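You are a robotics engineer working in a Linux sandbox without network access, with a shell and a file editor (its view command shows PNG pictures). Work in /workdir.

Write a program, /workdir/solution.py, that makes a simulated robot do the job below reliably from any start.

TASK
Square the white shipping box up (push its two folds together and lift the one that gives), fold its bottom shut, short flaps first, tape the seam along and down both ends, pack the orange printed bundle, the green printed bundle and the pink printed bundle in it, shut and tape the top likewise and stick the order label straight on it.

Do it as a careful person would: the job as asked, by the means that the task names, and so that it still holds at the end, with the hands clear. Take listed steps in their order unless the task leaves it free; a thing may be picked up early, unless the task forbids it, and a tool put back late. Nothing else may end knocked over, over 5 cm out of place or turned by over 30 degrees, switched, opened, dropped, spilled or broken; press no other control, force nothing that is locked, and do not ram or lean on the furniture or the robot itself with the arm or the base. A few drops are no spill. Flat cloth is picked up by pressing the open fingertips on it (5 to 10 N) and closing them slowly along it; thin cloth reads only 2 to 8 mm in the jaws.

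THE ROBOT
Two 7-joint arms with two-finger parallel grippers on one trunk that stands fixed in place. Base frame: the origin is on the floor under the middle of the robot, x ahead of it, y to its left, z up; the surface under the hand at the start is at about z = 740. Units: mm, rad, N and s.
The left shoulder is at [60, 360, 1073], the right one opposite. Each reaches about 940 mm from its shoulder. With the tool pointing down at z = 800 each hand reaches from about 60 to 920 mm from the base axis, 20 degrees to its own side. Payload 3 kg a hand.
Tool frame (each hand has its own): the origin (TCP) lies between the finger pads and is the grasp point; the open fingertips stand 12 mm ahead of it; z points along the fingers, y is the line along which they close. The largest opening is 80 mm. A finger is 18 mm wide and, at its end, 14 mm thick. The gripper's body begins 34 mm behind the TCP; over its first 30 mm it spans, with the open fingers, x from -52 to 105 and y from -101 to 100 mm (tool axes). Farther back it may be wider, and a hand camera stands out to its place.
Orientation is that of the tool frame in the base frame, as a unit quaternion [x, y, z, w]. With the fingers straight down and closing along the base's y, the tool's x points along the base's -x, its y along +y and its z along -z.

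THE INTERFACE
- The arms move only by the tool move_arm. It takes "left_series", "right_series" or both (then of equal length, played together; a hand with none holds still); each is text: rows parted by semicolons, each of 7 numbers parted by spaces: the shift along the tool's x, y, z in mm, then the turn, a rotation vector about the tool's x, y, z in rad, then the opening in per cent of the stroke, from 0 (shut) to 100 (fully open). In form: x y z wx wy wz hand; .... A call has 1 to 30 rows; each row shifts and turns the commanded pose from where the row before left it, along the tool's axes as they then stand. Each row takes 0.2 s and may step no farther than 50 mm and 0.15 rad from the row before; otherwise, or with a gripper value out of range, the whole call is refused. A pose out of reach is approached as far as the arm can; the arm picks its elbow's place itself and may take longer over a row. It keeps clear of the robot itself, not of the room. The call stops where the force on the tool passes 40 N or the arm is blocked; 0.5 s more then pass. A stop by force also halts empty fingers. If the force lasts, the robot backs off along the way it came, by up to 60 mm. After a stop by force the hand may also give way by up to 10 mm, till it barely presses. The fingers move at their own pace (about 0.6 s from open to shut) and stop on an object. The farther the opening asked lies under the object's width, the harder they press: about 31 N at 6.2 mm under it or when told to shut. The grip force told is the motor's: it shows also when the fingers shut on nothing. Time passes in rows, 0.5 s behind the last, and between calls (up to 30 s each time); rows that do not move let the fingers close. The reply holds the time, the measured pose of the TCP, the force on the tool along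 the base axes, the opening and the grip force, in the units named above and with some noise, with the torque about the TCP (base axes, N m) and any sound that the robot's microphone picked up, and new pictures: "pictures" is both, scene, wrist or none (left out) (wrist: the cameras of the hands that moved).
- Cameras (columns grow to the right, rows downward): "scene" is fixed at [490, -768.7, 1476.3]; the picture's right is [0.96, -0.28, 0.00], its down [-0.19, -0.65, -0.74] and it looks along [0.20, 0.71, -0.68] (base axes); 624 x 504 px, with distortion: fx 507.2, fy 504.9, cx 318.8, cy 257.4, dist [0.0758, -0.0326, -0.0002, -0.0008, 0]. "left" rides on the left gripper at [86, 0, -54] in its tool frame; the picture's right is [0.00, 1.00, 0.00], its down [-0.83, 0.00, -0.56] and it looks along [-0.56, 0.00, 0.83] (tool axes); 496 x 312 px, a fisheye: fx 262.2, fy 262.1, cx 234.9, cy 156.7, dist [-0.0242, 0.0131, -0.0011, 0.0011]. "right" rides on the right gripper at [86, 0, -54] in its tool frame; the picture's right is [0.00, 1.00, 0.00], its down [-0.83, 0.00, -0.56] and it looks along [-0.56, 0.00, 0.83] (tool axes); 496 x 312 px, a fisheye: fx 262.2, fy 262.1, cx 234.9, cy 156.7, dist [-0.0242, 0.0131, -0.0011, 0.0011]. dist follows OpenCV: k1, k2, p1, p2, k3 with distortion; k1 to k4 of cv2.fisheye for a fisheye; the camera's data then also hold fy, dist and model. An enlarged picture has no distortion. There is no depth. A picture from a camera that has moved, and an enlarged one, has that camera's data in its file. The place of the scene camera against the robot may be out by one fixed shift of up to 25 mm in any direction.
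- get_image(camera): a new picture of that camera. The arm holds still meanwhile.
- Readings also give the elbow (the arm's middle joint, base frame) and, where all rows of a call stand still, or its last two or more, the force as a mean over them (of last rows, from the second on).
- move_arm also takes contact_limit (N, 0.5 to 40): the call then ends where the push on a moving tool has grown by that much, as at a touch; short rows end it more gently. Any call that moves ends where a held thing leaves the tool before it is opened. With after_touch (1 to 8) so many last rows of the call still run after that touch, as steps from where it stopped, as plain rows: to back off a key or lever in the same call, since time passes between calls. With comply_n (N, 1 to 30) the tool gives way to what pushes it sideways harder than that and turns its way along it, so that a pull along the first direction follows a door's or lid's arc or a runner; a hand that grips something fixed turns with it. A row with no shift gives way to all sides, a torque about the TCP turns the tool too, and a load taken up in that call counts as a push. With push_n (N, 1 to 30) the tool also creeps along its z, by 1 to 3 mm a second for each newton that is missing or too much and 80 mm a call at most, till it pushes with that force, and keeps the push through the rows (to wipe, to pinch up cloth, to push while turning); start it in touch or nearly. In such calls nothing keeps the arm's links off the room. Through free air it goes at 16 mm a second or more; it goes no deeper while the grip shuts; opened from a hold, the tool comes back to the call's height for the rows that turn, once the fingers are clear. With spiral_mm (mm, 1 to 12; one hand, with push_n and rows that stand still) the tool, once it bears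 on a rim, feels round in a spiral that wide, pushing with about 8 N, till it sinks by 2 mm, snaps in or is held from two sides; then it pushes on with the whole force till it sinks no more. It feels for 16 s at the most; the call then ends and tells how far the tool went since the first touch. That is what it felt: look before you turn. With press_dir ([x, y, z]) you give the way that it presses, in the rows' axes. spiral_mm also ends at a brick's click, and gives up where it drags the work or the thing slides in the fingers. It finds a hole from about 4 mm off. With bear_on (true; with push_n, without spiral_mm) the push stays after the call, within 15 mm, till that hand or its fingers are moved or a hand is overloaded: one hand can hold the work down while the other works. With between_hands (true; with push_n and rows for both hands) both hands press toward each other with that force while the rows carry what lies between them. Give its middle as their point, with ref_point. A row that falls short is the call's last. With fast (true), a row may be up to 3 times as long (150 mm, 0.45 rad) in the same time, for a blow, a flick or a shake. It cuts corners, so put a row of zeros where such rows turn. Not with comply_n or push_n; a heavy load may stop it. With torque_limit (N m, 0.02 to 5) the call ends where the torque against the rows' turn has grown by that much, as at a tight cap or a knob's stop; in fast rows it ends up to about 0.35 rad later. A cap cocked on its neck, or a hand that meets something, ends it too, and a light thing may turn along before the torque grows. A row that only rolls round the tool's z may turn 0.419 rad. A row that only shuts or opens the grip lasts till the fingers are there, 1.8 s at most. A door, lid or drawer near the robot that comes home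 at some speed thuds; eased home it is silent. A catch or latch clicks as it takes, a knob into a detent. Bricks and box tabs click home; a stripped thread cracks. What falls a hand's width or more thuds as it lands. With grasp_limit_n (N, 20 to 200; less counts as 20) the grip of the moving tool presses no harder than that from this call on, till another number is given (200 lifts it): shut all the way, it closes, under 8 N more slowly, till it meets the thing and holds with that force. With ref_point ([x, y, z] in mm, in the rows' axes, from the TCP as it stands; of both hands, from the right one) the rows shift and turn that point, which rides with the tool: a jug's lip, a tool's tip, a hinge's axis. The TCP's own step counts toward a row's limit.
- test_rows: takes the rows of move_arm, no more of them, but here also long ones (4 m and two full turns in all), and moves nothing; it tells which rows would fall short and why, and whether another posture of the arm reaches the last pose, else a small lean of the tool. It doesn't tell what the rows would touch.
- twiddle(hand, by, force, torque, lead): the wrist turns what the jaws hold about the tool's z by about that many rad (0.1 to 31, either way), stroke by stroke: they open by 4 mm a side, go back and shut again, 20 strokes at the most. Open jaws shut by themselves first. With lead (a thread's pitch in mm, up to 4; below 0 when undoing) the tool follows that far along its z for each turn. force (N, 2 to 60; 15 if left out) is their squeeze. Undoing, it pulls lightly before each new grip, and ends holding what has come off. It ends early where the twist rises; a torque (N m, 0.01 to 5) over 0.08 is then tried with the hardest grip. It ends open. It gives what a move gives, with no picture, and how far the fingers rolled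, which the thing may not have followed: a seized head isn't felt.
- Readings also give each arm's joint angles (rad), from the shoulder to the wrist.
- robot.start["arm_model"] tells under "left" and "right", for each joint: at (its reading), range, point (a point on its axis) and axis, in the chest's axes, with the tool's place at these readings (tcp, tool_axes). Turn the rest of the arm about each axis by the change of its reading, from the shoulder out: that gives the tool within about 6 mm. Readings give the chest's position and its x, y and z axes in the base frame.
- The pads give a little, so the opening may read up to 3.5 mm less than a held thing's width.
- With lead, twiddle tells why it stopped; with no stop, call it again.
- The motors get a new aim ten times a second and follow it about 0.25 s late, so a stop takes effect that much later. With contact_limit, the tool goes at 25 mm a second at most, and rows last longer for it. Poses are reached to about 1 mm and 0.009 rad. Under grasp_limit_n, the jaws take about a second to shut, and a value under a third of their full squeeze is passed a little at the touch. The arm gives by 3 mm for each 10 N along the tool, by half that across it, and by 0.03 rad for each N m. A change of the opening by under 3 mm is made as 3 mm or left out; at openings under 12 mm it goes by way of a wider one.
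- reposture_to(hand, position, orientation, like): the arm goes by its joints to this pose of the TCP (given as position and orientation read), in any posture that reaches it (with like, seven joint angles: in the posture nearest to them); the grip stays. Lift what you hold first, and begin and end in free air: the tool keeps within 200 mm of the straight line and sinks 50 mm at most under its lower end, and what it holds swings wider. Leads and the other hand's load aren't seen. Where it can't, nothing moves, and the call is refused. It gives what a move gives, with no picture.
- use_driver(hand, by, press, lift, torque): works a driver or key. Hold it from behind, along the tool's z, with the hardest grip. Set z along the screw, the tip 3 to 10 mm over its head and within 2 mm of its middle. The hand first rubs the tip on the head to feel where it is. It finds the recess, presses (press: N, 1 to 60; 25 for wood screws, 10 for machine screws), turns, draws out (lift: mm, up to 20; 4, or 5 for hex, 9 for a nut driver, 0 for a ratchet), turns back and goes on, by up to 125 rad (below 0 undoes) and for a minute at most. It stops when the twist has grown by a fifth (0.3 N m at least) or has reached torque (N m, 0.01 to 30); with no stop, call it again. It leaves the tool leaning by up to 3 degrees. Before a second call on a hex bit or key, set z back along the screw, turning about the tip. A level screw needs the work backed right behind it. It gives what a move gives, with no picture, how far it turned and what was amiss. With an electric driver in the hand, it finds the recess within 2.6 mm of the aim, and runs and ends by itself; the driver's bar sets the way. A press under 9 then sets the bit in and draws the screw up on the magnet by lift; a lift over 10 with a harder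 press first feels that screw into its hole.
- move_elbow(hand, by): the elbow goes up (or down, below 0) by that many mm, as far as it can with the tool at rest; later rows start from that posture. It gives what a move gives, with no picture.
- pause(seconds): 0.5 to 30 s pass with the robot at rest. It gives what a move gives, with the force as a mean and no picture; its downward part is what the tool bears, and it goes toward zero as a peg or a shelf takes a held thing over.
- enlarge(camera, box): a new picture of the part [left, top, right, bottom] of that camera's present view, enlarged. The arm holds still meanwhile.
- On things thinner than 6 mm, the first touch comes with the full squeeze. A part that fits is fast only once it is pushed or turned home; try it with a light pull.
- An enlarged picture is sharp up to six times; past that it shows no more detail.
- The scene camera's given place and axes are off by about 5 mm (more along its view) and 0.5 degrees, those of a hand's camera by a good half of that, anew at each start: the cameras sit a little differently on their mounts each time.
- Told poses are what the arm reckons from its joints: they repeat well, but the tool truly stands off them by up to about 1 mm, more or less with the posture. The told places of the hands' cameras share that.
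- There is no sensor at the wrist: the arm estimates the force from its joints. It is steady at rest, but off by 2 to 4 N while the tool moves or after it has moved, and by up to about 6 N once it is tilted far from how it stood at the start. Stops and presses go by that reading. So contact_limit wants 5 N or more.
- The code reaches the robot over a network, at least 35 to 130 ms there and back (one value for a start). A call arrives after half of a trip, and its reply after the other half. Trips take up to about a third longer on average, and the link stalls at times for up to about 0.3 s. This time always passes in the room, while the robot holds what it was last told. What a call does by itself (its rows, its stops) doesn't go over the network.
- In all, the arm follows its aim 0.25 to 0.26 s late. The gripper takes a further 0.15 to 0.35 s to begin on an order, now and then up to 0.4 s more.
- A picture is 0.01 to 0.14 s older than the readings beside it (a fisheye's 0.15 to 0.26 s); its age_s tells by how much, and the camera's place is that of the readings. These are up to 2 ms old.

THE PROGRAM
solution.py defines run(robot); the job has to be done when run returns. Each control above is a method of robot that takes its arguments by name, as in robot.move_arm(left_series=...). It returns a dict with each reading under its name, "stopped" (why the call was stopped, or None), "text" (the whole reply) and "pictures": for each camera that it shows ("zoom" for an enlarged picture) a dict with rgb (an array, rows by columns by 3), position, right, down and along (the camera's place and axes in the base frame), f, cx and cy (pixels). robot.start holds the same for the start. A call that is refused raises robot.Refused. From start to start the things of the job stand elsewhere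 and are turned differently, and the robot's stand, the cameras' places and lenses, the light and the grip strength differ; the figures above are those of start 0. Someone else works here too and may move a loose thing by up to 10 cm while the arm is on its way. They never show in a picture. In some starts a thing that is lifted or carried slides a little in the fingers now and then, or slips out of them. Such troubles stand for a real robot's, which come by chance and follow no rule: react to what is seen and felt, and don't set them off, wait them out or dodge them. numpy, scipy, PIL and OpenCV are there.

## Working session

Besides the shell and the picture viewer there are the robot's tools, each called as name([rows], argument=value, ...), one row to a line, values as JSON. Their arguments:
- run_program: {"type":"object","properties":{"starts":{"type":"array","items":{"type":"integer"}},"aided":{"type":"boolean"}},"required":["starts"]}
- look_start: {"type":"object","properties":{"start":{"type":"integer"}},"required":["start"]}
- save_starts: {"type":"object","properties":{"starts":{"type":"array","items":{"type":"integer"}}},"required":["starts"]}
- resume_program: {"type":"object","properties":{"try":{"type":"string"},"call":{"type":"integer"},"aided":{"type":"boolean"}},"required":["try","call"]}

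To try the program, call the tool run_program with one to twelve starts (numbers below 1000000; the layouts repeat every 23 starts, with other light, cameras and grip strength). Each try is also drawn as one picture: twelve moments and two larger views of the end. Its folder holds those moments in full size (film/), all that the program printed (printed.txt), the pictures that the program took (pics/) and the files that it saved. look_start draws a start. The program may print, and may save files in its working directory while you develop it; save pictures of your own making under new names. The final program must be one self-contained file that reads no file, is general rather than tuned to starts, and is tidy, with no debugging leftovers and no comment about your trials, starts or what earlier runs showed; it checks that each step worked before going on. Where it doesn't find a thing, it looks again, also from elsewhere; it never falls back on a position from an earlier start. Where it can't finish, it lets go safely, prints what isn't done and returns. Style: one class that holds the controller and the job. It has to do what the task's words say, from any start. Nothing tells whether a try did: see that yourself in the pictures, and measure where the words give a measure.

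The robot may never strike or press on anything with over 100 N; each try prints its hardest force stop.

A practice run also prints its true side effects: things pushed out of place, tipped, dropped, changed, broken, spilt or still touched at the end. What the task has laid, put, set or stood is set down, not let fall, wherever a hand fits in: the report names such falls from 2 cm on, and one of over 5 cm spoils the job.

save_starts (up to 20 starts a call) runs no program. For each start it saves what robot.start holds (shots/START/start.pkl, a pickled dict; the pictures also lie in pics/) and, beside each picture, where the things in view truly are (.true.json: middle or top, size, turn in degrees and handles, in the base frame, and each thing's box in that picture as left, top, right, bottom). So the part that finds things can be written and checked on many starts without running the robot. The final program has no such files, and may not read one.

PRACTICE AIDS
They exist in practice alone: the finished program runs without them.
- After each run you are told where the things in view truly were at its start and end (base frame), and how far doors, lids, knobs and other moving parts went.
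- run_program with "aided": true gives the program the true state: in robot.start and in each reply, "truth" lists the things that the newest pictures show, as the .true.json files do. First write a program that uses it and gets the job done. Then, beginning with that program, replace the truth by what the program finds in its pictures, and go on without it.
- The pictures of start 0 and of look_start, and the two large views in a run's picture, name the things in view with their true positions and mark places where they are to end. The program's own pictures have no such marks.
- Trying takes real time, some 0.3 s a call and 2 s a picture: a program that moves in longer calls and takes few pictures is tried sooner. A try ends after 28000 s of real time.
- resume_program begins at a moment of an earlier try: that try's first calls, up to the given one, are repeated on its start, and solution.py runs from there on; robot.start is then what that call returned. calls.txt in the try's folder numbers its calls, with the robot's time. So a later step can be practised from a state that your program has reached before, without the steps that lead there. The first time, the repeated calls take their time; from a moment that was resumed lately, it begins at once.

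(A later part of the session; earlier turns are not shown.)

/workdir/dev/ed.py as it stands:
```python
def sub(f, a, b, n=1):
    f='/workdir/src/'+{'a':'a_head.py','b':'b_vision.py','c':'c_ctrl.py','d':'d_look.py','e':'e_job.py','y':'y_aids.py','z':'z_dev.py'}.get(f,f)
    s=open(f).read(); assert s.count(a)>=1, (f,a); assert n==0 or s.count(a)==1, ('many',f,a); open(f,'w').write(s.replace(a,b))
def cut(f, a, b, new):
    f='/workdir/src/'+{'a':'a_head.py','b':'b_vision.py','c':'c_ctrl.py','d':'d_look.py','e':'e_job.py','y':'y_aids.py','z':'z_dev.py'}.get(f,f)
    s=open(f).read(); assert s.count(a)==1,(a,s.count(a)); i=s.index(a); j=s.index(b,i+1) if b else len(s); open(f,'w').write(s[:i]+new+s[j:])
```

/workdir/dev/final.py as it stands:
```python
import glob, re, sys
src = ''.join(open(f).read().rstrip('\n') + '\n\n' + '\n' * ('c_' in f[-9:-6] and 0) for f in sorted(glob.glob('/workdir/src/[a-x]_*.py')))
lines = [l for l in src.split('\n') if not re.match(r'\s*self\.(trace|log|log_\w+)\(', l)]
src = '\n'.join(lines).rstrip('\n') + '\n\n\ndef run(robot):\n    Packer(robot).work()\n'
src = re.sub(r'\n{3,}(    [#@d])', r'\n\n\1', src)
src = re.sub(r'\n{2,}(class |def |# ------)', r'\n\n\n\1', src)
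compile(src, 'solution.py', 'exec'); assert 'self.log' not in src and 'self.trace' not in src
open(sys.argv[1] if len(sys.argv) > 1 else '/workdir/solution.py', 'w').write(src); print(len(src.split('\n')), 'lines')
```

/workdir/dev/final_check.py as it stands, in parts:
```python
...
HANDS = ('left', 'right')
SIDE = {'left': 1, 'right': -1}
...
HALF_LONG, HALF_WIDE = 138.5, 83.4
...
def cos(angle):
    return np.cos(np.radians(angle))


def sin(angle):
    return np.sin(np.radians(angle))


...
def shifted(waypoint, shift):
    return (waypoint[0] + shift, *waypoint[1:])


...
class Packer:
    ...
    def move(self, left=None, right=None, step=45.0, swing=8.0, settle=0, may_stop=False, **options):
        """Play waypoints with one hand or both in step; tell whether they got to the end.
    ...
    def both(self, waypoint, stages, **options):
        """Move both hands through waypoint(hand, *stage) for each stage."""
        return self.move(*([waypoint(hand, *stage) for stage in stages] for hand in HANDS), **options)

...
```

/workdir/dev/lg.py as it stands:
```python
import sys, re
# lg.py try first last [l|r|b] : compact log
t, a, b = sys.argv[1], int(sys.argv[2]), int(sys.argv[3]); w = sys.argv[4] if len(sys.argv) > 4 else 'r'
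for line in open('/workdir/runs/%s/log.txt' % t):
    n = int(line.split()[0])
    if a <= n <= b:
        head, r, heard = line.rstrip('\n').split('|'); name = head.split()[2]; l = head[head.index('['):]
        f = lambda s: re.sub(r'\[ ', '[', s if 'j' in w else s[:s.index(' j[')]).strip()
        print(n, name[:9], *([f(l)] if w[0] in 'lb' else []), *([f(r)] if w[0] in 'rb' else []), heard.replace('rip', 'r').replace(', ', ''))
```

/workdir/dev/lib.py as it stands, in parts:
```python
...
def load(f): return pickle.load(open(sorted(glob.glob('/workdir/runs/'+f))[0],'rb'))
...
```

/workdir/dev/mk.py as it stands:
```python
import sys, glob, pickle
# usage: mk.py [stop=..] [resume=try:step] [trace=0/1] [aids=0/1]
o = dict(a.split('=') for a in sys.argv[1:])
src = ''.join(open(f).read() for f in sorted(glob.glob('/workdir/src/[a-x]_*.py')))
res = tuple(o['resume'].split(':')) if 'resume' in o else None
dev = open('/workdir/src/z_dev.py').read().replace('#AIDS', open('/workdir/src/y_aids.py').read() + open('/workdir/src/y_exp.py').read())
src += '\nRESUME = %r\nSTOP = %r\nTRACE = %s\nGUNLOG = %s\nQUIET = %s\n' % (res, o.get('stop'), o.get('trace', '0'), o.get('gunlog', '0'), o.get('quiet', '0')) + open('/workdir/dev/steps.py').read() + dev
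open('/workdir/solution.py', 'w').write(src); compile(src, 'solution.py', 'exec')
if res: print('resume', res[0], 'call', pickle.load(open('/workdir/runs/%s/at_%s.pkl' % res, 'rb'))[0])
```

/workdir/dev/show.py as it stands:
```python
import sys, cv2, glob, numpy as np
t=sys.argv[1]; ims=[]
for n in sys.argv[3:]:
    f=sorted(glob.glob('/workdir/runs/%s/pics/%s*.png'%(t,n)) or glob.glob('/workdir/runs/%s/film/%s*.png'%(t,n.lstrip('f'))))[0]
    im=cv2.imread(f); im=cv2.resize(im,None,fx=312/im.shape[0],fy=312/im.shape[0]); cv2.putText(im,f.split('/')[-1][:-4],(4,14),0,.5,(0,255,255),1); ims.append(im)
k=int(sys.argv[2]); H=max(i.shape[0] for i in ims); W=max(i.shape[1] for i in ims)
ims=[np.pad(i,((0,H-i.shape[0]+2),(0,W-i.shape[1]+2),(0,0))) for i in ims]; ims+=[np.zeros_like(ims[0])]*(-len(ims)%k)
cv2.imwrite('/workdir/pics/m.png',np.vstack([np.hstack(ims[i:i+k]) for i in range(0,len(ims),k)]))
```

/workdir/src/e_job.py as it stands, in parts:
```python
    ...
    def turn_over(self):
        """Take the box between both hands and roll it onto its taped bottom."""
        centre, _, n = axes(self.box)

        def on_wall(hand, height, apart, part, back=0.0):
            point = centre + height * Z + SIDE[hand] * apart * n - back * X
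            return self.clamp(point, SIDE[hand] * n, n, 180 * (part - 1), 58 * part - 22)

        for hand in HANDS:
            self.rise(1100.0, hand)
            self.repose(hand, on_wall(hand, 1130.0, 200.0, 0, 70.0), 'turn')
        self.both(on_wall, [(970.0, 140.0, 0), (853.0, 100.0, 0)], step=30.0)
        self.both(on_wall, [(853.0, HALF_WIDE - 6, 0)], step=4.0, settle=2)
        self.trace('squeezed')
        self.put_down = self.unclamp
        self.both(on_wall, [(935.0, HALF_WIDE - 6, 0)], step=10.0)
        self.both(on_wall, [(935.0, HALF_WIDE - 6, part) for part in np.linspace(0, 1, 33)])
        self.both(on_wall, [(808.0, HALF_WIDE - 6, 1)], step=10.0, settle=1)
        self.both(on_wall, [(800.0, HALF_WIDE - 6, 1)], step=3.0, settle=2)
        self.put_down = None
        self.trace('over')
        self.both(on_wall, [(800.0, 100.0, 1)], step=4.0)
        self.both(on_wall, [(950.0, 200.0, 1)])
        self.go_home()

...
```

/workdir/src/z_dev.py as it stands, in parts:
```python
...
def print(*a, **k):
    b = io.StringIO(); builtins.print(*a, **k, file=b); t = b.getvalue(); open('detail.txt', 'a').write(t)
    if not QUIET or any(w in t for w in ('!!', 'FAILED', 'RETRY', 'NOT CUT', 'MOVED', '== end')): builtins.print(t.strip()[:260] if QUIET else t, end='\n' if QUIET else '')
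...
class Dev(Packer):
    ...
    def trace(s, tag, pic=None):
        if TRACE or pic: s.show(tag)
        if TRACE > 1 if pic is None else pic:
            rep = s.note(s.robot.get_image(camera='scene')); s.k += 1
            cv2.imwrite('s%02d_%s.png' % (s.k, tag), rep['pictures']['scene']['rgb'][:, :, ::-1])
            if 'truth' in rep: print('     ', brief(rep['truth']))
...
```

```bash
cd /workdir && cat src/e_job.py | sed -n 330,530p; sed -n 605,1000p src/e_job.py
```

```text
                  *((box, HALF_LONG, HALF_WIDE) for box in boxes)]
        tight = min(3.0, room('gun', 0.0))
        for distance, angle in product(range(0, 160, 4), range(90, 271, 30)):
            shift = distance * turn(Z, angle) @ axes(gun)[1]
            way = [part * shift for part in (0.1, 0.4, 0.7, 1.0)]
            if room('hand on gun', shift) > 3.0 and all(room('gun', on) >= tight for on in way):
                return shift
        raise RuntimeError('there is no room for the hand at the tape gun')

    def make_room_at_gun(self):
        """Find the gun, and slide it by its roll until the hand has room at the handle."""
        for _ in range(4):
            self.look_at('gun', 1030.0)
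            shift = self.shift_for_gun(self.box)
            if not shift.any():
                return
            hub = axes(self.things['gun'])[0] + turn(Z, self.things['gun'][2]) @ GUN_HUB
            press = resting(hub, Z, reaching('right', hub + TIP * Z, downward(-axes(self.box)[2]))[1])
            self.drag('gun', 'right', press, shift + 5.0 * unit(shift))
        raise RuntimeError('the tape gun does not slide')

    def grip_gun(self):
        """Shut the right hand on the gun's handle; tell whether it is in the fingers."""
        self.make_room_at_gun()
        self.travel(900.0, right=self.on_gun(0.0, 70.0, 9.0))
        if not (self.move(right=self.on_gun(50.0, back=9.0), settle=1, may_stop=True) and self.sees_gun_below()
                and self.move(right=self.on_gun(0.0, back=9.0), step=5.0, settle=1, contact_limit=12, may_stop=True)):
            return False
        self.grip(36.0, 'right')
        self.move(right=self.on_gun(0.0, back=-4.0), step=2.0, settle=1, may_stop=True)
        self.trace('at gun', False)
        self.grip(0.0, 'right')
        in_hand = downward(-X, GUN_LEAN).T
        self.held = in_hand @ (ROLLER - GUN_GRIP), in_hand
        return self.holds('right', GUN_HANDLE)

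    def fetch_gun(self):
        """Bring the gun, anew if it slips, while the left hand keeps the flaps down; return where it lay."""
        hold, place = self.aim['left'], None
        for _ in range(5):
            self.go_home('right')
            self.move(left=hold, step=3.0)
            if self.grip_gun():
                place = self.things['gun'].copy() if place is None else place
                self.put_down = partial(self.lay_gun, place)
                if self.move(right=self.gun_route(), step=15.0, swing=5.0, settle=1, may_stop=True):
                    self.true_up('right')
                    return place
                self.release()
            self.move(left=hold, right=(None, None, 70.0), step=2.0, settle=4, may_stop=True)
        raise RuntimeError('the tape gun does not stay in the hand')

    def lay_gun(self, place):
        """Lay the gun down at a place, if it is still in the hand."""
        self.things['gun'] = place.copy()
        route = self.gun_route()[::-1]
        for attempt in range(3):
            if not self.holds('right', GUN_HANDLE):
                break
            nearest = Rotation.from_matrix([self.aim['right'][1].T @ stage[1] for stage in route]).magnitude().argmin()
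            self.rise(1060.0, 'right', step=15.0, may_stop=True)
            if attempt:
                self.repose('right', self.on_gun(340.0), 'home')
            if self.move(right=route[-2 if attempt else nearest:], step=15.0, swing=5.0, may_stop=True):
                self.move(right=self.on_gun(0.0), step=4.0, settle=1, may_stop=True)
                break
        self.grip(70.0, 'right')
        self.held = self.put_down = None
        self.rise(900.0, 'right', step=25.0)

    def return_gun(self, place):
        """Put the gun back, picking it up first if it has slipped on the way."""
        self.log_gun()
        if self.held is None and not self.grip_gun():
            raise RuntimeError('the tape gun is not in the fingers')
        self.lay_gun(place)

    def with_gun(self, end, along, up, lean=0.0, twist=0.0):
        """The waypoint that puts the roller's axis over the seam.

        Lean tips the handle toward the robot. Twist turns the hand further about itself, which loads
        the roller against a wall even where the handle pries the jaws apart.
        """
        centre, u, n = axes(self.box, CREASES[end][1] + CARD / 2)
        rotation = turn(n, -lean) @ frame(-n, -Z) @ self.held[1].T
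        return centre + along * u + up * Z - rotation @ self.held[0], turn(n, -twist) @ rotation

    def roller(self, end):
        """How far along the seam and how high over it the roller is, by the pose that the arm tells."""
        (place, rotation), (centre, u, _) = self.pose('right'), axes(self.box, CREASES[end][1] + CARD / 2)
        return (place + rotation @ self.held[0] - centre) @ np.column_stack([u, Z])

    def tape_far_end(self, end):
        """Stick the tape to the far end and roll it up over the edge."""
        at, face, n = partial(self.with_gun, end), HALF_LONG + ROLLER_RADIUS, axes(self.box)[2]
        lean = next((lean for lean in range(-8, 8, 2) if stretch('right', at(face + 10, -TAPE_END, lean)) < REACH), 8)
        self.move(right=at(face + 12, 30), step=15.0, swing=5.0)
        for enough in 0.85, 1.1, 1.4:
            self.move(right=at(face + 12, -TAPE_END, lean), step=12.0, swing=4.0)
            self.move(right=at(face + 6, -TAPE_END, lean), step=5.0, settle=2)
            self.heard, free = '', self.torque('right') @ n
            for twist in np.linspace(0.0, -10.0 * enough, 5):
                self.move(right=at(face - 7, -TAPE_END, lean, twist), step=3.0, swing=1.0, settle=2)
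                if free - self.torque('right') @ n > enough:
                    break
            self.move(right=at(face - 7, -8, lean, twist), step=3.0)
            self.log('far %d' % lean, twist, free - self.torque('right') @ n, self.heard.replace('rip', 'r').replace(', ', ''))
            if self.hears('rip'):
                self.move(right=[at(face - 7, 4, lean / 2), at(face - 7, 20), at(HALF_LONG - 10, 20)],
                          step=3.0, swing=2.0, settle=2)
                return
            self.move(right=at(face + 12, -8, lean), step=5.0, swing=2.0)
        raise RuntimeError('the tape does not stick to the far end')

    def tape_seam(self, end):
        """Roll along the seam, with the left hand going round behind the roller.

        The height at which the roller meets the flaps tells how far the gun has crept in the jaws.
        """
        at, free, height = partial(self.with_gun, end), self.force('right')[2], 20.0
        while self.force('right')[2] - free < 6.0:
            height -= 2.0
            if height < -6.0:
                raise RuntimeError('the tape gun does not meet the flaps')
            self.move(right=at(HALF_LONG - 10, height), settle=2)
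        crept = self.roller(end)[1] - ROLLER_RADIUS + 0.4
        self.log('crept', crept, self.force('right')[2] - free)
        self.held = self.held[0] + crept * self.held[1][:, 0], self.held[1]
        self.move(right=at(75, 8.5, -6), step=8.0, swing=2.0)
        self.move(left=[shifted(self.aim['left'], shift) for shift in (30 * Z, 60 * Z + 200 * axes(self.box)[2])])
        self.hold_box_top(end, 10.0)
        self.log(self.heard.replace('rip', 'r').replace(', ', ''))
        self.heard = ''
        stages = (0, 0), (-40, 10), (-80, 20), (3 - HALF_LONG, 30)
        self.move(right=[at(along, 8.5 - lean / 25, lean) for along, lean in stages], step=8.0)
        self.log(self.heard.replace('rip', 'r').replace(', ', ''))
        if self.hears('snap') or not self.hears('rip'):
            raise RuntimeError('the tape does not run along the seam')

    def tape_near_end(self, end):
        """Swing the handle down round the near edge and roll the tape down; return how far in the roller is pushed."""
        at, face, u = partial(self.with_gun, end), -HALF_LONG - ROLLER_RADIUS, axes(self.box)[1]
        swung = [at(3 - HALF_LONG - 22 * sin(over), 21 * cos(over) - 11, np.interp(over, [0, 90], [30, END_LEAN]))
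                 for over in range(15, 91, 15)]
        self.move(right=swung, step=12.0, swing=4.0, settle=2)
        for enough in 6.0, 8.0, 10.0:
            self.heard, free = '', self.force('right') @ u
            for push in range(1, 14, 2):
                self.move(right=at(face + push, -11, END_LEAN), step=3.0, settle=2)
                if free - self.force('right') @ u > enough:
                    break
            self.heard = ''
            self.move(right=at(face + push + 1, -TAPE_END, END_LEAN), step=3.0, settle=2)
            self.log('near', push, free - self.force('right') @ u, self.roller(end)[1], self.heard.replace('rip', 'r').replace(', ', ''))
            if self.hears('rip'):
                return push
            self.move(right=[at(face - 7, up, END_LEAN) for up in (-TAPE_END, -11)], step=5.0, settle=2)
        raise RuntimeError('the tape does not stick to the near end')

    def cut_tape(self, end, push):
        """Tip the blade against the near end until the tape is heard to part."""
        at, along = partial(self.with_gun, end), push - 1 - HALF_LONG - ROLLER_RADIUS
        self.move(right=at(along, 2 - TAPE_END, 46), step=10.0, swing=3.0, settle=2)
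        self.heard = ''
        for lean, twist in (40, 0), (38, 3), (37, 6), (36, 9), (35, 12), (32, 12):
            self.move(right=at(along, 2 - TAPE_END, lean, twist), step=10.0, swing=3.0, settle=2)
            if 'snap' in self.heard:
                break
        self.log('cut at' if 'snap' in self.heard else 'NOT CUT', lean)
        self.move(right=at(along - 50, 2 - TAPE_END, lean), step=5.0, swing=2.0)
        self.leave_box_top()
        self.move(right=[at(along - 50, 60, lean), at(-100, 70, 15)], step=15.0, swing=5.0)
        if not self.hears('snap'):
            raise RuntimeError('the tape is not cut')

    def tape(self, end):
        """Run one strip up the far end, along the seam and down the near end, and cut it."""
        place = self.fetch_gun()
        self.log_gun()
        self.tape_far_end(end)
        self.tape_seam(end)
        self.cut_tape(end, self.tape_near_end(end))
        self.persist(partial(self.return_gun, place), partial(self.sees_gun_at, place))
        self.look_at_box(end + ' shut')
        if not self.sees_tape(end):
            raise RuntimeError('the tape is not seen along the seam')

    def hold_box_top(self, end, along):
        """Come from the side and press on the left flap with the left hand."""
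        beside = self.on_seam(end, along, 58, 0, 35, 30, 20)
        self.move(left=[shifted(beside, 140 * axes(self.box)[2] + 40 * Z), beside])
        self.move(left=self.on_seam(end, along, 58, 0, 35, -9, 20), step=6.0, settle=1)
        self.trace('rehold')

    def leave_box_top(self):
        self.move(left=[shifted(self.aim['left'], shift) for shift in (30 * Z, 100 * Z + 150 * Y - 30 * X)], step=25.0)
        self.go_home('left')

    # ------------------------------------------------------------ packing

    def turn_over(self):
            if min(room) < room[0] or way[2][0] < self.table_edge + 60.0 or min(beyond, shift[0]) > 10.0:
                continue
            cost = self.grasp_for(colour, way[2], self.box)[0] + distance / 10
            for hand, camera, lean in product(HANDS, range(0, 360, 90), (0.0, 15.0)):
                point = centre + along * u
                press = resting(point, Z, reaching(hand, point + TIP * Z, downward(turn(Z, camera) @ u, lean))[1])
                faults = sum(self.faults(hand, shifted(press, part * shift), self.box) for part in (0, 1))
                choices.append((cost + 5 * faults + stretch(hand, press) / 100, hand, press, shift))
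        return min(choices, key=lambda choice: choice[0], default=(np.inf,))

    def pick_bundle(self, colour):
        """Lift a bundle off the table, sliding it first to where the hand has room; return the hand that has it."""
        for attempt in range(3):
            self.go_home()
            self.look_at(colour, 1000.0)
            cost, faults, hand, grip, held = self.grasp_for(colour, self.things[colour], self.box)
            self.log('grasp', cost, faults)
            drag = self.drag_for(colour) if faults > 3.0 and attempt < 2 else (np.inf,)
            if drag[0] > cost + 10.0:
                break
            self.go_home()
            self.drag(colour, *drag[1:])
        self.go_home(HANDS[hand == 'left'])
        self.travel(960.0, **{hand: (*grip, 70.0)})
        self.move(**{hand: shifted(grip, 110.0 * Z)}, step=30.0, settle=1)
        self.move(**{hand: grip}, step=5.0, settle=1, contact_limit=10)
        self.grip(0.0, hand)
        self.trace('gripped')
        if not self.section(hand):
            raise RuntimeError('the %s bundle is not in the fingers' % colour)
        self.held = held[0] + (self.section(hand)[1] - SECTIONS[0][1]) / 2 * held[1][:, 2], held[1]
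        self.put_down = partial(self.return_bundle, hand, grip)
        self.move(**{hand: shifted(grip, 30.0 * Z)}, step=8.0)
        self.rise(990.0, hand, step=20.0)
        return hand

    def return_bundle(self, hand, grip):
        """Lay the bundle, if it is still in the hand, where it was taken from."""
        if self.section(hand):
            self.travel(990.0, **{hand: grip}, step=20.0, swing=5.0)
            self.move(**{hand: shifted(grip, 60.0 * Z)}, step=20.0)
            self.move(**{hand: grip}, step=5.0, contact_limit=8, may_stop=True)

    def with_bundle(self, aside, height, roll):
        """The waypoint that has the held bundle's middle over the box, its far end a little down."""
        centre, u, n = axes(self.box, height)
        rotation = turn(u, roll) @ turn(n, 9.0) @ frame(Z, u) @ self.held[1].T
        return centre + aside * n - rotation @ self.held[0], rotation

    def lay_in(self, colour):
        """Lay a bundle in the box; the second one also nudges the first against the wall."""
        enter, leave, roll = {'orange': (40, 40, 8), 'green': (-8, 8, 0), 'pink': (-40, -40, -8)}[colour]
        hand = self.pick_bundle(colour)
        self.travel(990.0, **{hand: self.with_bundle(enter, 960.0, roll)}, step=20.0, swing=5.0, settle=1)
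        self.look_at_held_bundle(hand, colour)
        self.move(**{hand: self.with_bundle(enter, 950.0, roll)}, step=12.0, swing=4.0)
        self.move(**{hand: self.with_bundle(enter, 815.0, roll)}, step=12.0)
        self.move(**{hand: self.with_bundle(enter, 775.0, roll)}, step=4.0, contact_limit=5, may_stop=True)
        if leave != enter:
            nudge = [shifted(self.aim[hand], 3.0 * Z + aside * axes(self.box)[2]) for aside in (0, leave - enter)]
            self.move(**{hand: nudge}, step=3.0, settle=1)
        self.trace('low')
        self.grip(60.0, hand)
        self.held = self.put_down = None
        self.rise(990.0, hand, step=20.0)
        self.trace('out')

    def pack(self, colour):
        faces = {colour} | ({'plain'} - self.faces_in_box())
        self.persist(partial(self.lay_in, colour), partial(self.sees_in_box, faces))
        del self.things[colour]

    # ------------------------------------------------------------ labelling

    @staticmethod
    def with_label(point, forward, pitch, opening):
        """Fingers pointing forward and down by pitch, closing from above and below."""
        return point, frame(cos(pitch) * forward - sin(pitch) * Z, np.cross(Z, forward)), opening

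    def peel_label(self):
        """Pinch the label's free end and lift it off the feeder."""
        self.look_at('label', 1020.0)
        centre, forward, _ = axes(self.things['label'], LABEL_HEIGHT)
        bar = centre - 36.0 * forward

        def at_bar(back, up, pitch, opening):
            return self.with_label(bar + up * Z - back * (cos(32) * forward - sin(32) * Z), forward, pitch, opening)

        self.travel(950.0, right=at_bar(130, 80, 90, 50.0))
        self.move(right=[at_bar(98, 22, 32, 50.0), at_bar(48, 2, 32, 50.0)], step=25.0, swing=5.0)
        self.move(right=at_bar(18, 2, 32, 50.0), step=4.0, settle=1, contact_limit=12)
        self.move(right=at_bar(18, 7, 32, 50.0), step=3.0)
        self.grip(0.0, 'right')
        self.move(right=at_bar(22, 20, 32, 0.0), step=3.0)
        self.move(right=at_bar(18, 122, 32, 0.0), step=5.0)
        self.move(right=at_bar(70, 190, 45, 0.0), step=15.0, swing=5.0, settle=1)
        self.trace('peeled')

    def fetch_label(self):
        for _ in range(3):
            with suppress(RuntimeError):
                self.peel_label()
                if not self.sees_label_on_feeder():
                    return
            self.let_go()
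        raise RuntimeError('the label does not come off the feeder')

    def lay_label(self):
        """Lay the label along one flap from its far edge; hold the box while the fingers pull off the glue."""
        self.watch_box('left')
        centre, u, n = axes(self.box, CREASES['top'][1] + CARD / 2)

        def over_box(along, up, pitch, opening=0.0):
            return self.with_label(centre + along * u - LABEL_ASIDE * n + up * Z, u, pitch, opening)

        self.repose('right', over_box(-15, 210, 45), 'label')
        self.move(right=over_box(-7, 120, 45), step=15.0, settle=3)
        self.move(right=over_box(-7, 86, 45), step=3.0, settle=2)
        self.move(right=[over_box(57 - 105.5 * cos(angle), 105.5 * sin(angle), pitch)
                         for angle, pitch in ((45, 46), (35, 50), (25, 56), (18, 62))], step=4.0, settle=2)
        self.trace('laid')
        self.hold_box_top('top', 75.0)
        self.grip(25.0, 'right')
        self.move(right=[over_box(-60, 33, 70, 25.0), over_box(-80, 38, 80, 25.0)], step=3.0)
        self.move(right=over_box(-90, 100, 90, 25.0), step=8.0, settle=1)
        self.trace('let go')
        self.leave_box_top()
        self.look('right')

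    def rub_label(self):
        centre, u, n = axes(self.box, CREASES['top'][1] + CARD / 2)
        spots = [resting(centre + along * u - LABEL_ASIDE * n, Z, downward(n)) for along in range(42, -43, -28)]
        self.rise(920.0, 'right')
        self.travel(920.0, right=spots[0])
        for spot in spots:
            self.move(right=shifted(spot, 6.0 * Z), step=10.0, settle=1)
            self.move(right=shifted(spot, -3.0 * Z), step=1.5, settle=2, may_stop=True)
            self.move(right=shifted(spot, 10.0 * Z), step=5.0)
        self.trace('rubbed')

    def stick_label(self):
        """Bring the label onto the box, anew if it stays on a finger, and rub it down."""
        self.go_home('left')
        self.fetch_label()
        for _ in range(3):
            self.lay_label()
            self.grip(0.0, 'right')
            if self.label_on_box()[0] > 0.4:
                return self.persist(self.rub_label, self.sees_label_straight)
            self.rise(1040.0, 'right', step=15.0)
        raise RuntimeError('the label does not stay on the box')

    # ------------------------------------------------------------ the job

    def release(self):
        """Put down what is being carried."""
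        put_down, self.put_down = self.put_down, None
        if put_down:
            with suppress(RuntimeError):
                put_down()

    def let_go(self):
        """Put down what is being carried, open the hands and take them out of the way."""
        self.release()
        self.held = None
        self.move(*((None, None, max(60.0, self.opening[hand])) for hand in HANDS), settle=4, may_stop=True)
        self.go_home()

    def persist(self, step, is_done):
        """Try a step until it is seen to be done, letting go after a mishap."""
        trouble = 'it has no effect'
        for _ in range(4):
            try:
                step()
            except RuntimeError as error:
                trouble = str(error)
                self.log('\n  RETRY', step, error)
                self.let_go()
            if is_done():
                return
        raise RuntimeError(trouble)

    def advance(self, step, result):
        """Try a step until the box is seen in the state that it leads to."""
        self.persist(step, partial(self.sees_box, result, self.state))

    def steps(self):
        return [('find the things', self.survey),
                ('open the flat box', partial(self.persist, self.open_flat, self.sees_open_sleeve)),
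                ('stand it bottom up', partial(self.advance, self.stand_up, 'upturned')),
                ('fold the short bottom flaps', partial(self.advance, self.fold_short_bottom, 'half shut')),
                ('carry it to its place', self.carry_box),
                ('fold the long bottom flaps', self.fold_long_bottom),
                ('tape the bottom', partial(self.tape, 'bottom')),
                ('turn it over', partial(self.advance, self.turn_over, 'upright')),
                ('spread the top flaps', partial(self.advance, self.spread, 'spread')),
                *(('pack the %s bundle' % colour, partial(self.pack, colour)) for colour in COLOURS),
                ('fold the short top flaps', partial(self.persist, self.fold_short_top, self.sees_bundles_covered)),
                ('fold the long top flaps', self.fold_long_top),
                ('tape the top', partial(self.tape, 'top')),
                ('stick the label on', self.stick_label),
                ('take the hands away', self.go_home)]

    def work(self):
        steps = self.steps()
        for index, (name, step) in enumerate(steps):
            try:
                step()
            except (RuntimeError, self.robot.Refused) as error:
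                print('Could not %s: %s.' % (name, error))
                print('Not done:', ', '.join(left for left, _ in steps[index:]) + '.')
                with suppress(RuntimeError, self.robot.Refused):
                    self.let_go()
                return
        print('The box is packed, taped and labelled.')
```

```bash
cd /workdir && ls runs/106_start46 runs/106_start46/film; ls runs/106_start46/pics | tr '\n' ' ' | sed 's/[^ ]*json //g' | cut -c1-2500; sed -n 1,80p src/a_head.py
```

```text
runs/106_start46:
at_carry.pkl
at_flip.pkl
at_green.pkl
at_home.pkl
at_label.pkl
at_long.pkl
at_open.pkl
at_orange.pkl
at_pink.pkl
at_short.pkl
at_shorts.pkl
at_splay.pkl
at_survey.pkl
at_tape1.pkl
at_tape2.pkl
at_tip.pkl
at_top.pkl
calls.txt
detail.txt
film
film.png
log.txt
pics
printed.txt
solution.py
v01_calibrate.pkl
v02_calibrate.pkl
v03_search.pkl
v04_box.pkl
v05_box.pkl
v06_box.pkl
v07_box.pkl
v08_box.pkl
v09_box.pkl
v10_box.pkl
v11_held_flaps.pkl
v12_look_at.pkl
v13_look_at.pkl
v14_sees_gun_below.pkl
v15_look_at.pkl
v16_box.pkl
v17_box.pkl
v18_box.pkl
v19_look_at.pkl
v20_watch_box.pkl
v21_box.pkl
v22_look_at.pkl
v23_watch_box.pkl
v24_box.pkl
v25_look_at.pkl
v26_watch_box.pkl
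v27_box.pkl
v28_box.pkl
v29_held_flaps.pkl
v30_look_at.pkl
v31_sees_gun_below.pkl
v32_look_at.pkl
v33_box.pkl
v34_look_at.pkl
v35_sees_label_on_feeder.pkl
v36_watch_box.pkl
v37_lay_label.pkl
v38_box.pkl

runs/106_start46/film:
00_0s.png
01_33s.png
02_90s.png
03_163s.png
04_205s.png
05_286s.png
06_373s.png
07_461s.png
08_548s.png
09_778s.png
10_960s.png
11_1146s.png
000_left.png 000_right.png 000_scene.png 001_left.png 002_right.png 008_left.png 009_right.png 012_left.png 013_right.png 022_left.png 023_right.png 041_left.png 042_right.png 059_left.png 060_right.png 082_left.png 083_right.png 092_left.png 093_right.png 107_left.png 108_right.png 122_right.png 127_right.png 136_right.png 139_right.png 147_scene.png 182_scene.png 192_right.png 194_left.png 195_right.png 214_left.png 215_right.png 223_left.png 224_right.png 229_left.png 241_right.png 249_left.png 250_right.png 255_left.png 267_right.png 275_left.png 276_right.png 282_left.png 294_right.png 302_left.png 303_right.png 316_left.png 317_right.png 339_right.png 344_right.png 347_right.png 354_scene.png 388_scene.png 397_right.png 399_left.png 400_right.png 404_right.png 414_right.png 416_left.png 429_right.png 451_left.png 452_right.png 
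"""Erect, tape, pack, seal and label a shipping box with two arms.

Lengths are in mm and angles in degrees. A spot is (x, y, yaw) on the table; its
axes are u (along the thing) and n (to the left of u). A hand's pose is (place of
the TCP, rotation matrix), and a waypoint is a pose with the opening in per cent.
"""
from contextlib import suppress
from functools import partial
from itertools import product

import cv2
import numpy as np
from scipy.spatial.transform import Rotation

X, Y, Z = np.eye(3)
HANDS = ('left', 'right')
SIDE = {'left': 1, 'right': -1}
# The table's height, and how far in from its edge it is free.
TABLE, TABLE_DEEP = 740.0, 350.0
SHOULDER = {'left': np.array([60.0, 360.0, 1073.0]), 'right': np.array([60.0, -360.0, 1073.0])}
WRIST, REACH, APART = 210.0, 790.0, 270.0

# The hand in its own axes, and its bulky parts as (middle, half length in x, half length in y).
TIP, FINGER_HALF, FINGER_THICK = 12.0, 9.0, 14.0
HAND_PARTS = [([0.0, 0.0, -34.0], 32.0, 101.0), ([0.0, 0.0, -90.0], 32.0, 101.0), ([60.0, 0.0, -60.0], 45.0, 25.0)]

# The box: lengths between its creases, and outer half sizes.
LONG, WIDE, DEEP, FLAP, CARD = 270.0, 160.0, 91.0, 80.0, 3.4
HALF_LONG, HALF_WIDE = 138.5, 83.4
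# Heights of the short and the long flaps' creases, upside down and upright.
CREASES = {'bottom': (909.0, 912.0), 'top': (830.0, 832.5)}
FLOOR = 748.0

# A bundle's length, and its width and height as it lies flat or on its side.
BUNDLE_LONG, SECTIONS = 245.0, [(42.0, 28.0), (28.0, 42.0)]
COLOURS = ('orange', 'green', 'pink')
# Ways to take a bundle: the hand's pitch and roll, and how far from the middle.
GRASPS = [(10.0, roll, off_centre) for roll in (0.0, -6.0, 6.0, -12.0, 12.0) for off_centre in (45.0, 65.0)]
# Ways to slide a bundle under the fingertips: where along it they press, and which way they go.
DRAGS = [(0.0, heading) for heading in range(0, 360, 45)] + [(100.0, 0), (-100.0, 180)]

# The tape gun as it lies, from the middle of its handle.
GUN_HEIGHT, GUN_HANDLE = 769.0, 22.0
GUN_GRIP, GUN_LEAN = np.array([65.0, 0.0, 1.0]), 5.0
GUN_HUB = np.array([131.0, 26.0, 793.0])
ROLLER, ROLLER_RADIUS = np.array([235.0, -33.0, 0.0]), 12.0
TAPE_END, END_LEAN = 42.0, 80.0

LABEL, FEEDER = np.array([114.0, 76.0]), np.array([122.0, 118.0])
LABEL_HEIGHT, FEEDER_BEHIND, LABEL_ASIDE = 815.0, 25.0, 38.0

# What each thing covers of the table, as discs (along, aside, radius); the label's includes its feeder.
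FOOTPRINTS = {
    'gun': [(along, 0.0, 13.0) for along in range(-55, 70, 15)] + [(131.0, 26.0, 57.0), (235.0, -33.0, 25.0)],
    'hand on gun': [(along, aside, 0.0) for along in (20.0, 59.0, 98.0) for aside in np.linspace(-101.0, 101.0, 9)]
                   + [(-20.0, 0.0, 25.0)],
    'label': [(along, aside, 0.0) for along in range(-36, 90, 20) for aside in (-59.0, 59.0)]
             + [(-57.0, aside, 0.0) for aside in (-38.0, 0.0, 38.0)],
    'box': [(along, aside, 20.0) for along in range(-120, 121, 30) for aside in range(-140, 141, 35)],
    **{colour: [(along, 0.0, 22.0) for along in range(-105, 106, 21)] for colour in COLOURS},
}

# Joint angles that the arms keep near to in each kind of work.
POSTURES = {
    'home': {'left': [-0.06, -0.25, -0.06, 2.2, 0.0, 1.2, -0.12],
             'right': [0.06, -0.25, 0.06, 2.2, 0.0, 1.2, 0.12]},
    'tip': {'left': [-0.18, -0.11, 0.09, 2.36, 1.59, 1.22, -0.17],
            'right': [0.17, -0.11, -0.3, 2.35, 1.54, 1.22, -0.17]},
    'turn': {'left': [0.09, 0.6, -0.06, 1.4, 1.25, 1.7, -2.04],
             'right': [0.14, 0.0, -0.3, 2.3, 1.45, 1.3, -2.26]},
    'label': {'right': [1.8, 1.0, -1.3, 2.1, 0.9, 0.3, 1.8]},
}


def unit(vector):
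    return np.asarray(vector, float) / np.linalg.norm(vector)


def turn(axis, angle):
    return Rotation.from_rotvec(unit(axis) * np.radians(angle)).as_matrix()
```

```bash
cd /workdir && python3 - <<'E'
import pickle,numpy as np
for s in (43,44,45,46,47,48,49,50,51,52):
    d=pickle.load(open(f'runs/106_start{s}/at_flip.pkl','rb'))
    st = d if isinstance(d,dict) else d.__dict__
    keys=list(st.keys())
    if s==43: print(keys)
    S=st.get('state',st) if isinstance(st.get('state'),dict) else st
    box=S['box']; th=S['things']
    a=np.radians(box[2]); u=np.array([np.cos(a),np.sin(a)]); n=np.array([-u[1],u[0]])
    print(s,np.round(box),{k:(np.round([(v[:2]-box[:2])@u,(v[:2]-box[:2])@n,v[2]-box[2]]).tolist()) for k,v in th.items() if k in('gun','label')})
E
python3 dev/show.py 106_start46 2 182 f08
```

```text
Traceback (most recent call last):
  File "<stdin>", line 4, in <module>
AttributeError: 'tuple' object has no attribute '__dict__'. Did you mean: '__dir__'?
```

View /workdir/pics/m.png

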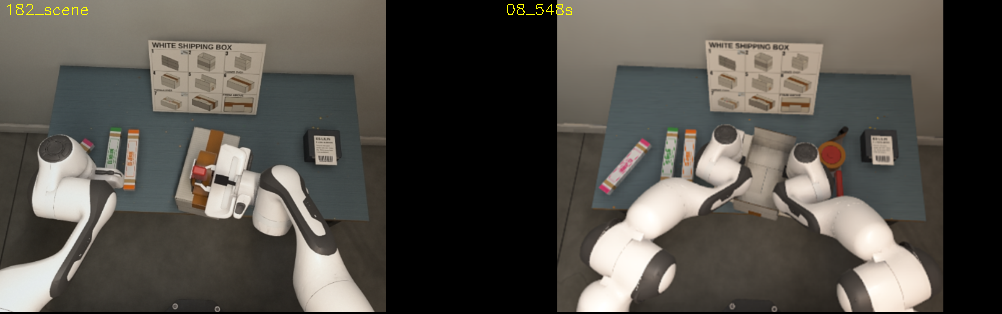

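```bash
cd /workdir && cat dev/mkstate.py | head -30; python3 - <<'E'
import pickle,numpy as np
for s in (43,44,45,46,47,48,49,50,51,52):
    d=pickle.load(open(f'runs/106_start{s}/at_flip.pkl','rb'))
    S=[x for x in d if isinstance(x,dict)][0]
    box=S['box']; th=S['things']
    a=np.radians(box[2]); u=np.array([np.cos(a),np.sin(a)]); n=np.array([-u[1],u[0]])
    g=th['gun']; b=np.radians(g[2]); gu=np.array([np.cos(b),np.sin(b)]); gn=np.array([-gu[1],gu[0]])
    hub=g[:2]+131*gu+26*gn
    print(s,np.round(box),'hub along/aside',np.round([(hub-box[:2])@u,(hub-box[:2])@n]),'handle',np.round([(g[:2]-box[:2])@u,(g[:2]-box[:2])@n]))
E
```

```text
from lib import *
def mkstate(t, step, call, **state):
    mounts={}
    for h,n in ('left',1),('right',2):
        c=pic(t,n); R=np.array([c['right'],c['down'],c['along']]).T@np.array([[0,1,0],[-.826,0,-.5636],[-.5636,0,.826]])
        mounts[h]=calib(c,c['position']-R@[86,0,-54],R,79.9)[0]
    print(mounts)
    pickle.dump((call,dict(mounts=mounts,**state)),open('/workdir/runs/%s/at_%s.pkl'%(t,step),'wb'))
43 [654.  40. -11.] hub along/aside [ 164. -219.] handle [  39. -265.]
44 [689. -13. -16.] hub along/aside [ 211. -192.] handle [  83. -230.]
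45 [657. -28. -12.] hub along/aside [ 143. -242.] handle [  32. -315.]
46 [657. -30. -12.] hub along/aside [ 146. -226.] handle [  26. -283.]
47 [ 657. -110.  -18.] hub along/aside [ 247. -218.] handle [ 128. -279.]
48 [656. -42. -11.] hub along/aside [ 177. -224.] handle [  60. -287.]
49 [657.  37. -11.] hub along/aside [ 193. -337.] handle [  68. -384.]
50 [657.  -3. -11.] hub along/aside [ 219. -167.] handle [  92. -208.]
51 [688. -72. -15.] hub along/aside [ 183. -234.] handle [  66. -298.]
52 [685. -34. -15.] hub along/aside [ 182. -211.] handle [  65. -275.]
```

```bash
cd /workdir && cat > dev/tmp_e.py <<'E'
from ed import *
sub('e','''        self.both(on_wall, [(808.0, HALF_WIDE - 6, 1)], step=10.0, settle=1)
        self.both(on_wall, [(800.0, HALF_WIDE - 6, 1)], step=3.0, settle=2)
        self.put_down = None
        self.trace('over')
        self.both(on_wall, [(800.0, 100.0, 1)], step=4.0)
''','''        self.both(on_wall, [(822.0, HALF_WIDE - 6, 1)], step=10.0, settle=1)
        self.both(on_wall, [(800.0, HALF_WIDE - 6, 1)], step=3.0, settle=2, contact_limit=14, may_stop=True)
        self.put_down = None
        self.trace('over')
        self.move(*(shifted(self.aim[hand], 23.0 * SIDE[hand] * n) for hand in HANDS), step=4.0)
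''')
E
cd dev && python3 tmp_e.py && cd .. && python3 dev/mk.py stop=splay resume=106_start46:flip quiet=1
```

```text
resume 106_start46 call 165
```

resume_program(try="106_start46", call=165)

```text
start 46: the program ran to its end; ended at 539 s after 19 calls; force stops 0; side effects: none; picture: runs/107_start46/film.png
truly, at the start (base frame, mm): white shipping box middle [703.0, 70.0, 742.0], turned -90.0 degrees; orange printed bundle middle [728.0, 265.0, 754.0], turned 1.0 degrees; white shipping box inside top [663.0, 70.0, 823.0], turned -90.0 degrees; green printed bundle middle [734.0, 340.0, 754.0], turned -1.0 degrees; pink printed bundle middle [692.0, 502.0, 754.0], turned 147.0 degrees; order label middle [773.0, -465.0, 815.0], turned -90.0 degrees; red tape gun middle [742.0, -326.0, 769.0], turned 2.0 degrees; white shipping box back bottom flap middle [617.0, -90.0, 751.0], turned to 0.0 degrees (shut 90.0, open 0.0); white shipping box back wall middle [703.0, -90.0, 751.0], turned to 178.0 degrees (shut 90.0, open 0.0); white shipping box back top flap middle [789.0, -90.0, 751.0], turned to 0.0 degrees (shut 90.0, open 0.0); label feeder middle [799.0, -465.0, 777.0], turned -90.0 degrees; white shipping box left bottom flap middle [621.0, 125.0, 748.0], turned to 0.0 degrees (shut 90.0, open 0.0); white shipping box front bottom flap middle [617.0, 70.0, 742.0], turned to 0.0 degrees (shut 90.0, open 0.0)
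truly, at the end (base frame, mm): white shipping box middle [640.0, -109.0, 791.0], turned 168.0 degrees; orange printed bundle middle [728.0, 265.0, 754.0], turned 1.0 degrees; white shipping box inside top [658.0, -30.0, 750.0], turned 168.0 degrees; green printed bundle middle [734.0, 340.0, 754.0], turned -1.0 degrees; pink printed bundle middle [692.0, 502.0, 754.0], turned 147.0 degrees; order label middle [773.0, -465.0, 815.0], turned -90.0 degrees; white shipping box front top flap middle [641.0, -106.0, 877.0], turned to 0.5 degrees (shut 90.0, open 0.0); white shipping box back top flap middle [676.0, 53.0, 874.0], turned to 0.6 degrees (shut 90.0, open 0.0); white shipping box right top flap middle [525.0, 2.0, 872.0], turned to -0.0 degrees (shut 90.0, open 0.0); white shipping box left top flap middle [792.0, -56.0, 872.0], turned to 0.0 degrees (shut 90.0, open 0.0); white shipping box back wall middle [676.0, 51.0, 787.0], turned to 89.8 degrees (shut 90.0, open 0.0); white shipping box right wall middle [525.0, 1.0, 789.0], turned to 90.2 degrees (shut 90.0, open 0.0); white shipping box left wall middle [792.0, -58.0, 789.0], turned to 90.2 degrees (shut 90.0, open 0.0); white shipping box front bottom flap middle [649.0, -70.0, 744.0], turned to 88.7 degrees (shut 90.0, open 0.0); white shipping box back bottom flap middle [667.0, 10.0, 742.0], turned to 88.8 degrees (shut 90.0, open 0.0); white shipping box right bottom flap middle [564.0, -9.0, 747.0], turned to 89.6 degrees (shut 90.0, open 0.0)
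truly, parts that move: white shipping box back bottom flap turns from 90 (shut) to 0 (open) degrees: 0 at the start, 0 to 90.4 on the way, 88.8 at the end; white shipping box back wall turns from 90 (shut) to 0 (open) degrees: 178 at the start, 45 to 178 on the way, 89.8 at the end; white shipping box back top flap turns from 90 (shut) to 0 (open) degrees: 0 at the start, 0 to 0.6 on the way, 0.6 at the end; white shipping box left bottom flap turns from 90 (shut) to 0 (open) degrees: 0 at the start, 0 to 151.4 on the way, 89.6 at the end; white shipping box front bottom flap turns from 90 (shut) to 0 (open) degrees: 0 at the start, 0 to 90.4 on the way, 88.7 at the end; white shipping box left wall turns from 90 (shut) to 0 (open) degrees: 2 at the start, 2 to 135 on the way, 90.2 at the end; white shipping box left top flap turns from 90 (shut) to 0 (open) degrees: 0 at the start, 0 to 0 on the way, 0 at the end; white shipping box front top flap turns from 90 (shut) to 0 (open) degrees: 0 at the start, 0 to 1.7 on the way, 0.5 at the end
```

```bash
cd /workdir && python3 dev/lg.py 107_start46 172 184 b | cut -c1-130; cat runs/107_start46/printed.txt; python3 dev/final.py && wc -l solution.py && awk 'length>120' solution.py | wc -l && python3 -m pyflakes solution.py; grep -n "trace\|self.log" solution.py | head; tail -5 solution.py
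```

```text
172 turn_over [680 67 930] f[5.8 11.7 -2.4] w60 [638 -125 930] f[-4.1 -10.9 -1.6] w60  
173 turn_over [681 67 932] f[2.4 9.8 -2.6] w60 [639 -126 933] f[-2. -11.4 -1.2] w60  
174 turn_over [680 67 935] f[3.5 10.8 -2. ] w60 [638 -126 934] f[-1. -10.5 1.7] w60  
175 turn_over [680 68 821] f[3.6 11.8 -1.7] w60 [639 -126 822] f[-1.4 -10.1 1.5] w60  
176 turn_over [681 66 812] f[3.3 0.4 -0.7] w60 [639 -127 813] f[0. 0.1 0. ] w60  
177 turn_over [686 88 811] f[1.7 -1.8 -1.7] w60 [634 -149 813] f[0.6 3.8 -0.7] w60  
178 turn_over [703 181 949] f[3.3 -0.6 -1.5] w60 [612 -239 949] f[-0.6 2.2 1.3] w60  
179 rise [703 181 1100] f[1.8 -0.2 -0.5] w60 [612 -239 1100] f[0.1 0.2 -0.2] w60  
180 repose [520 300 1130] f[-0.7 -0.9 -2.1] w60 [612 -239 1100] f[0.3 0. 0.2] w60  
181 repose [520 300 1130] f[0. -1.4 -2.3] w60 [520 -300 1130] f[1.3 0.7 1.2] w60  
182 travel [676 54 1098] f[-1.1 1.5 -2.4] w60 [640 -113 1099] f[0.1 -1.5 1.9] w60  
183 look [676 54 1098] f[-1.1 1.5 -2.4] w60 [640 -113 1099] f[0.1 -1.5 1.9] w60  
184 look [676 54 1098] f[-1.1 1.5 -2.4] w60 [640 -113 1099] f[0.1 -1.5 1.9] w60  
1567 lines
1566 solution.py
0
        print('The box is packed, taped and labelled.')


def run(robot):
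    Packer(robot).work()
python3.13: No module named pyflakes
```

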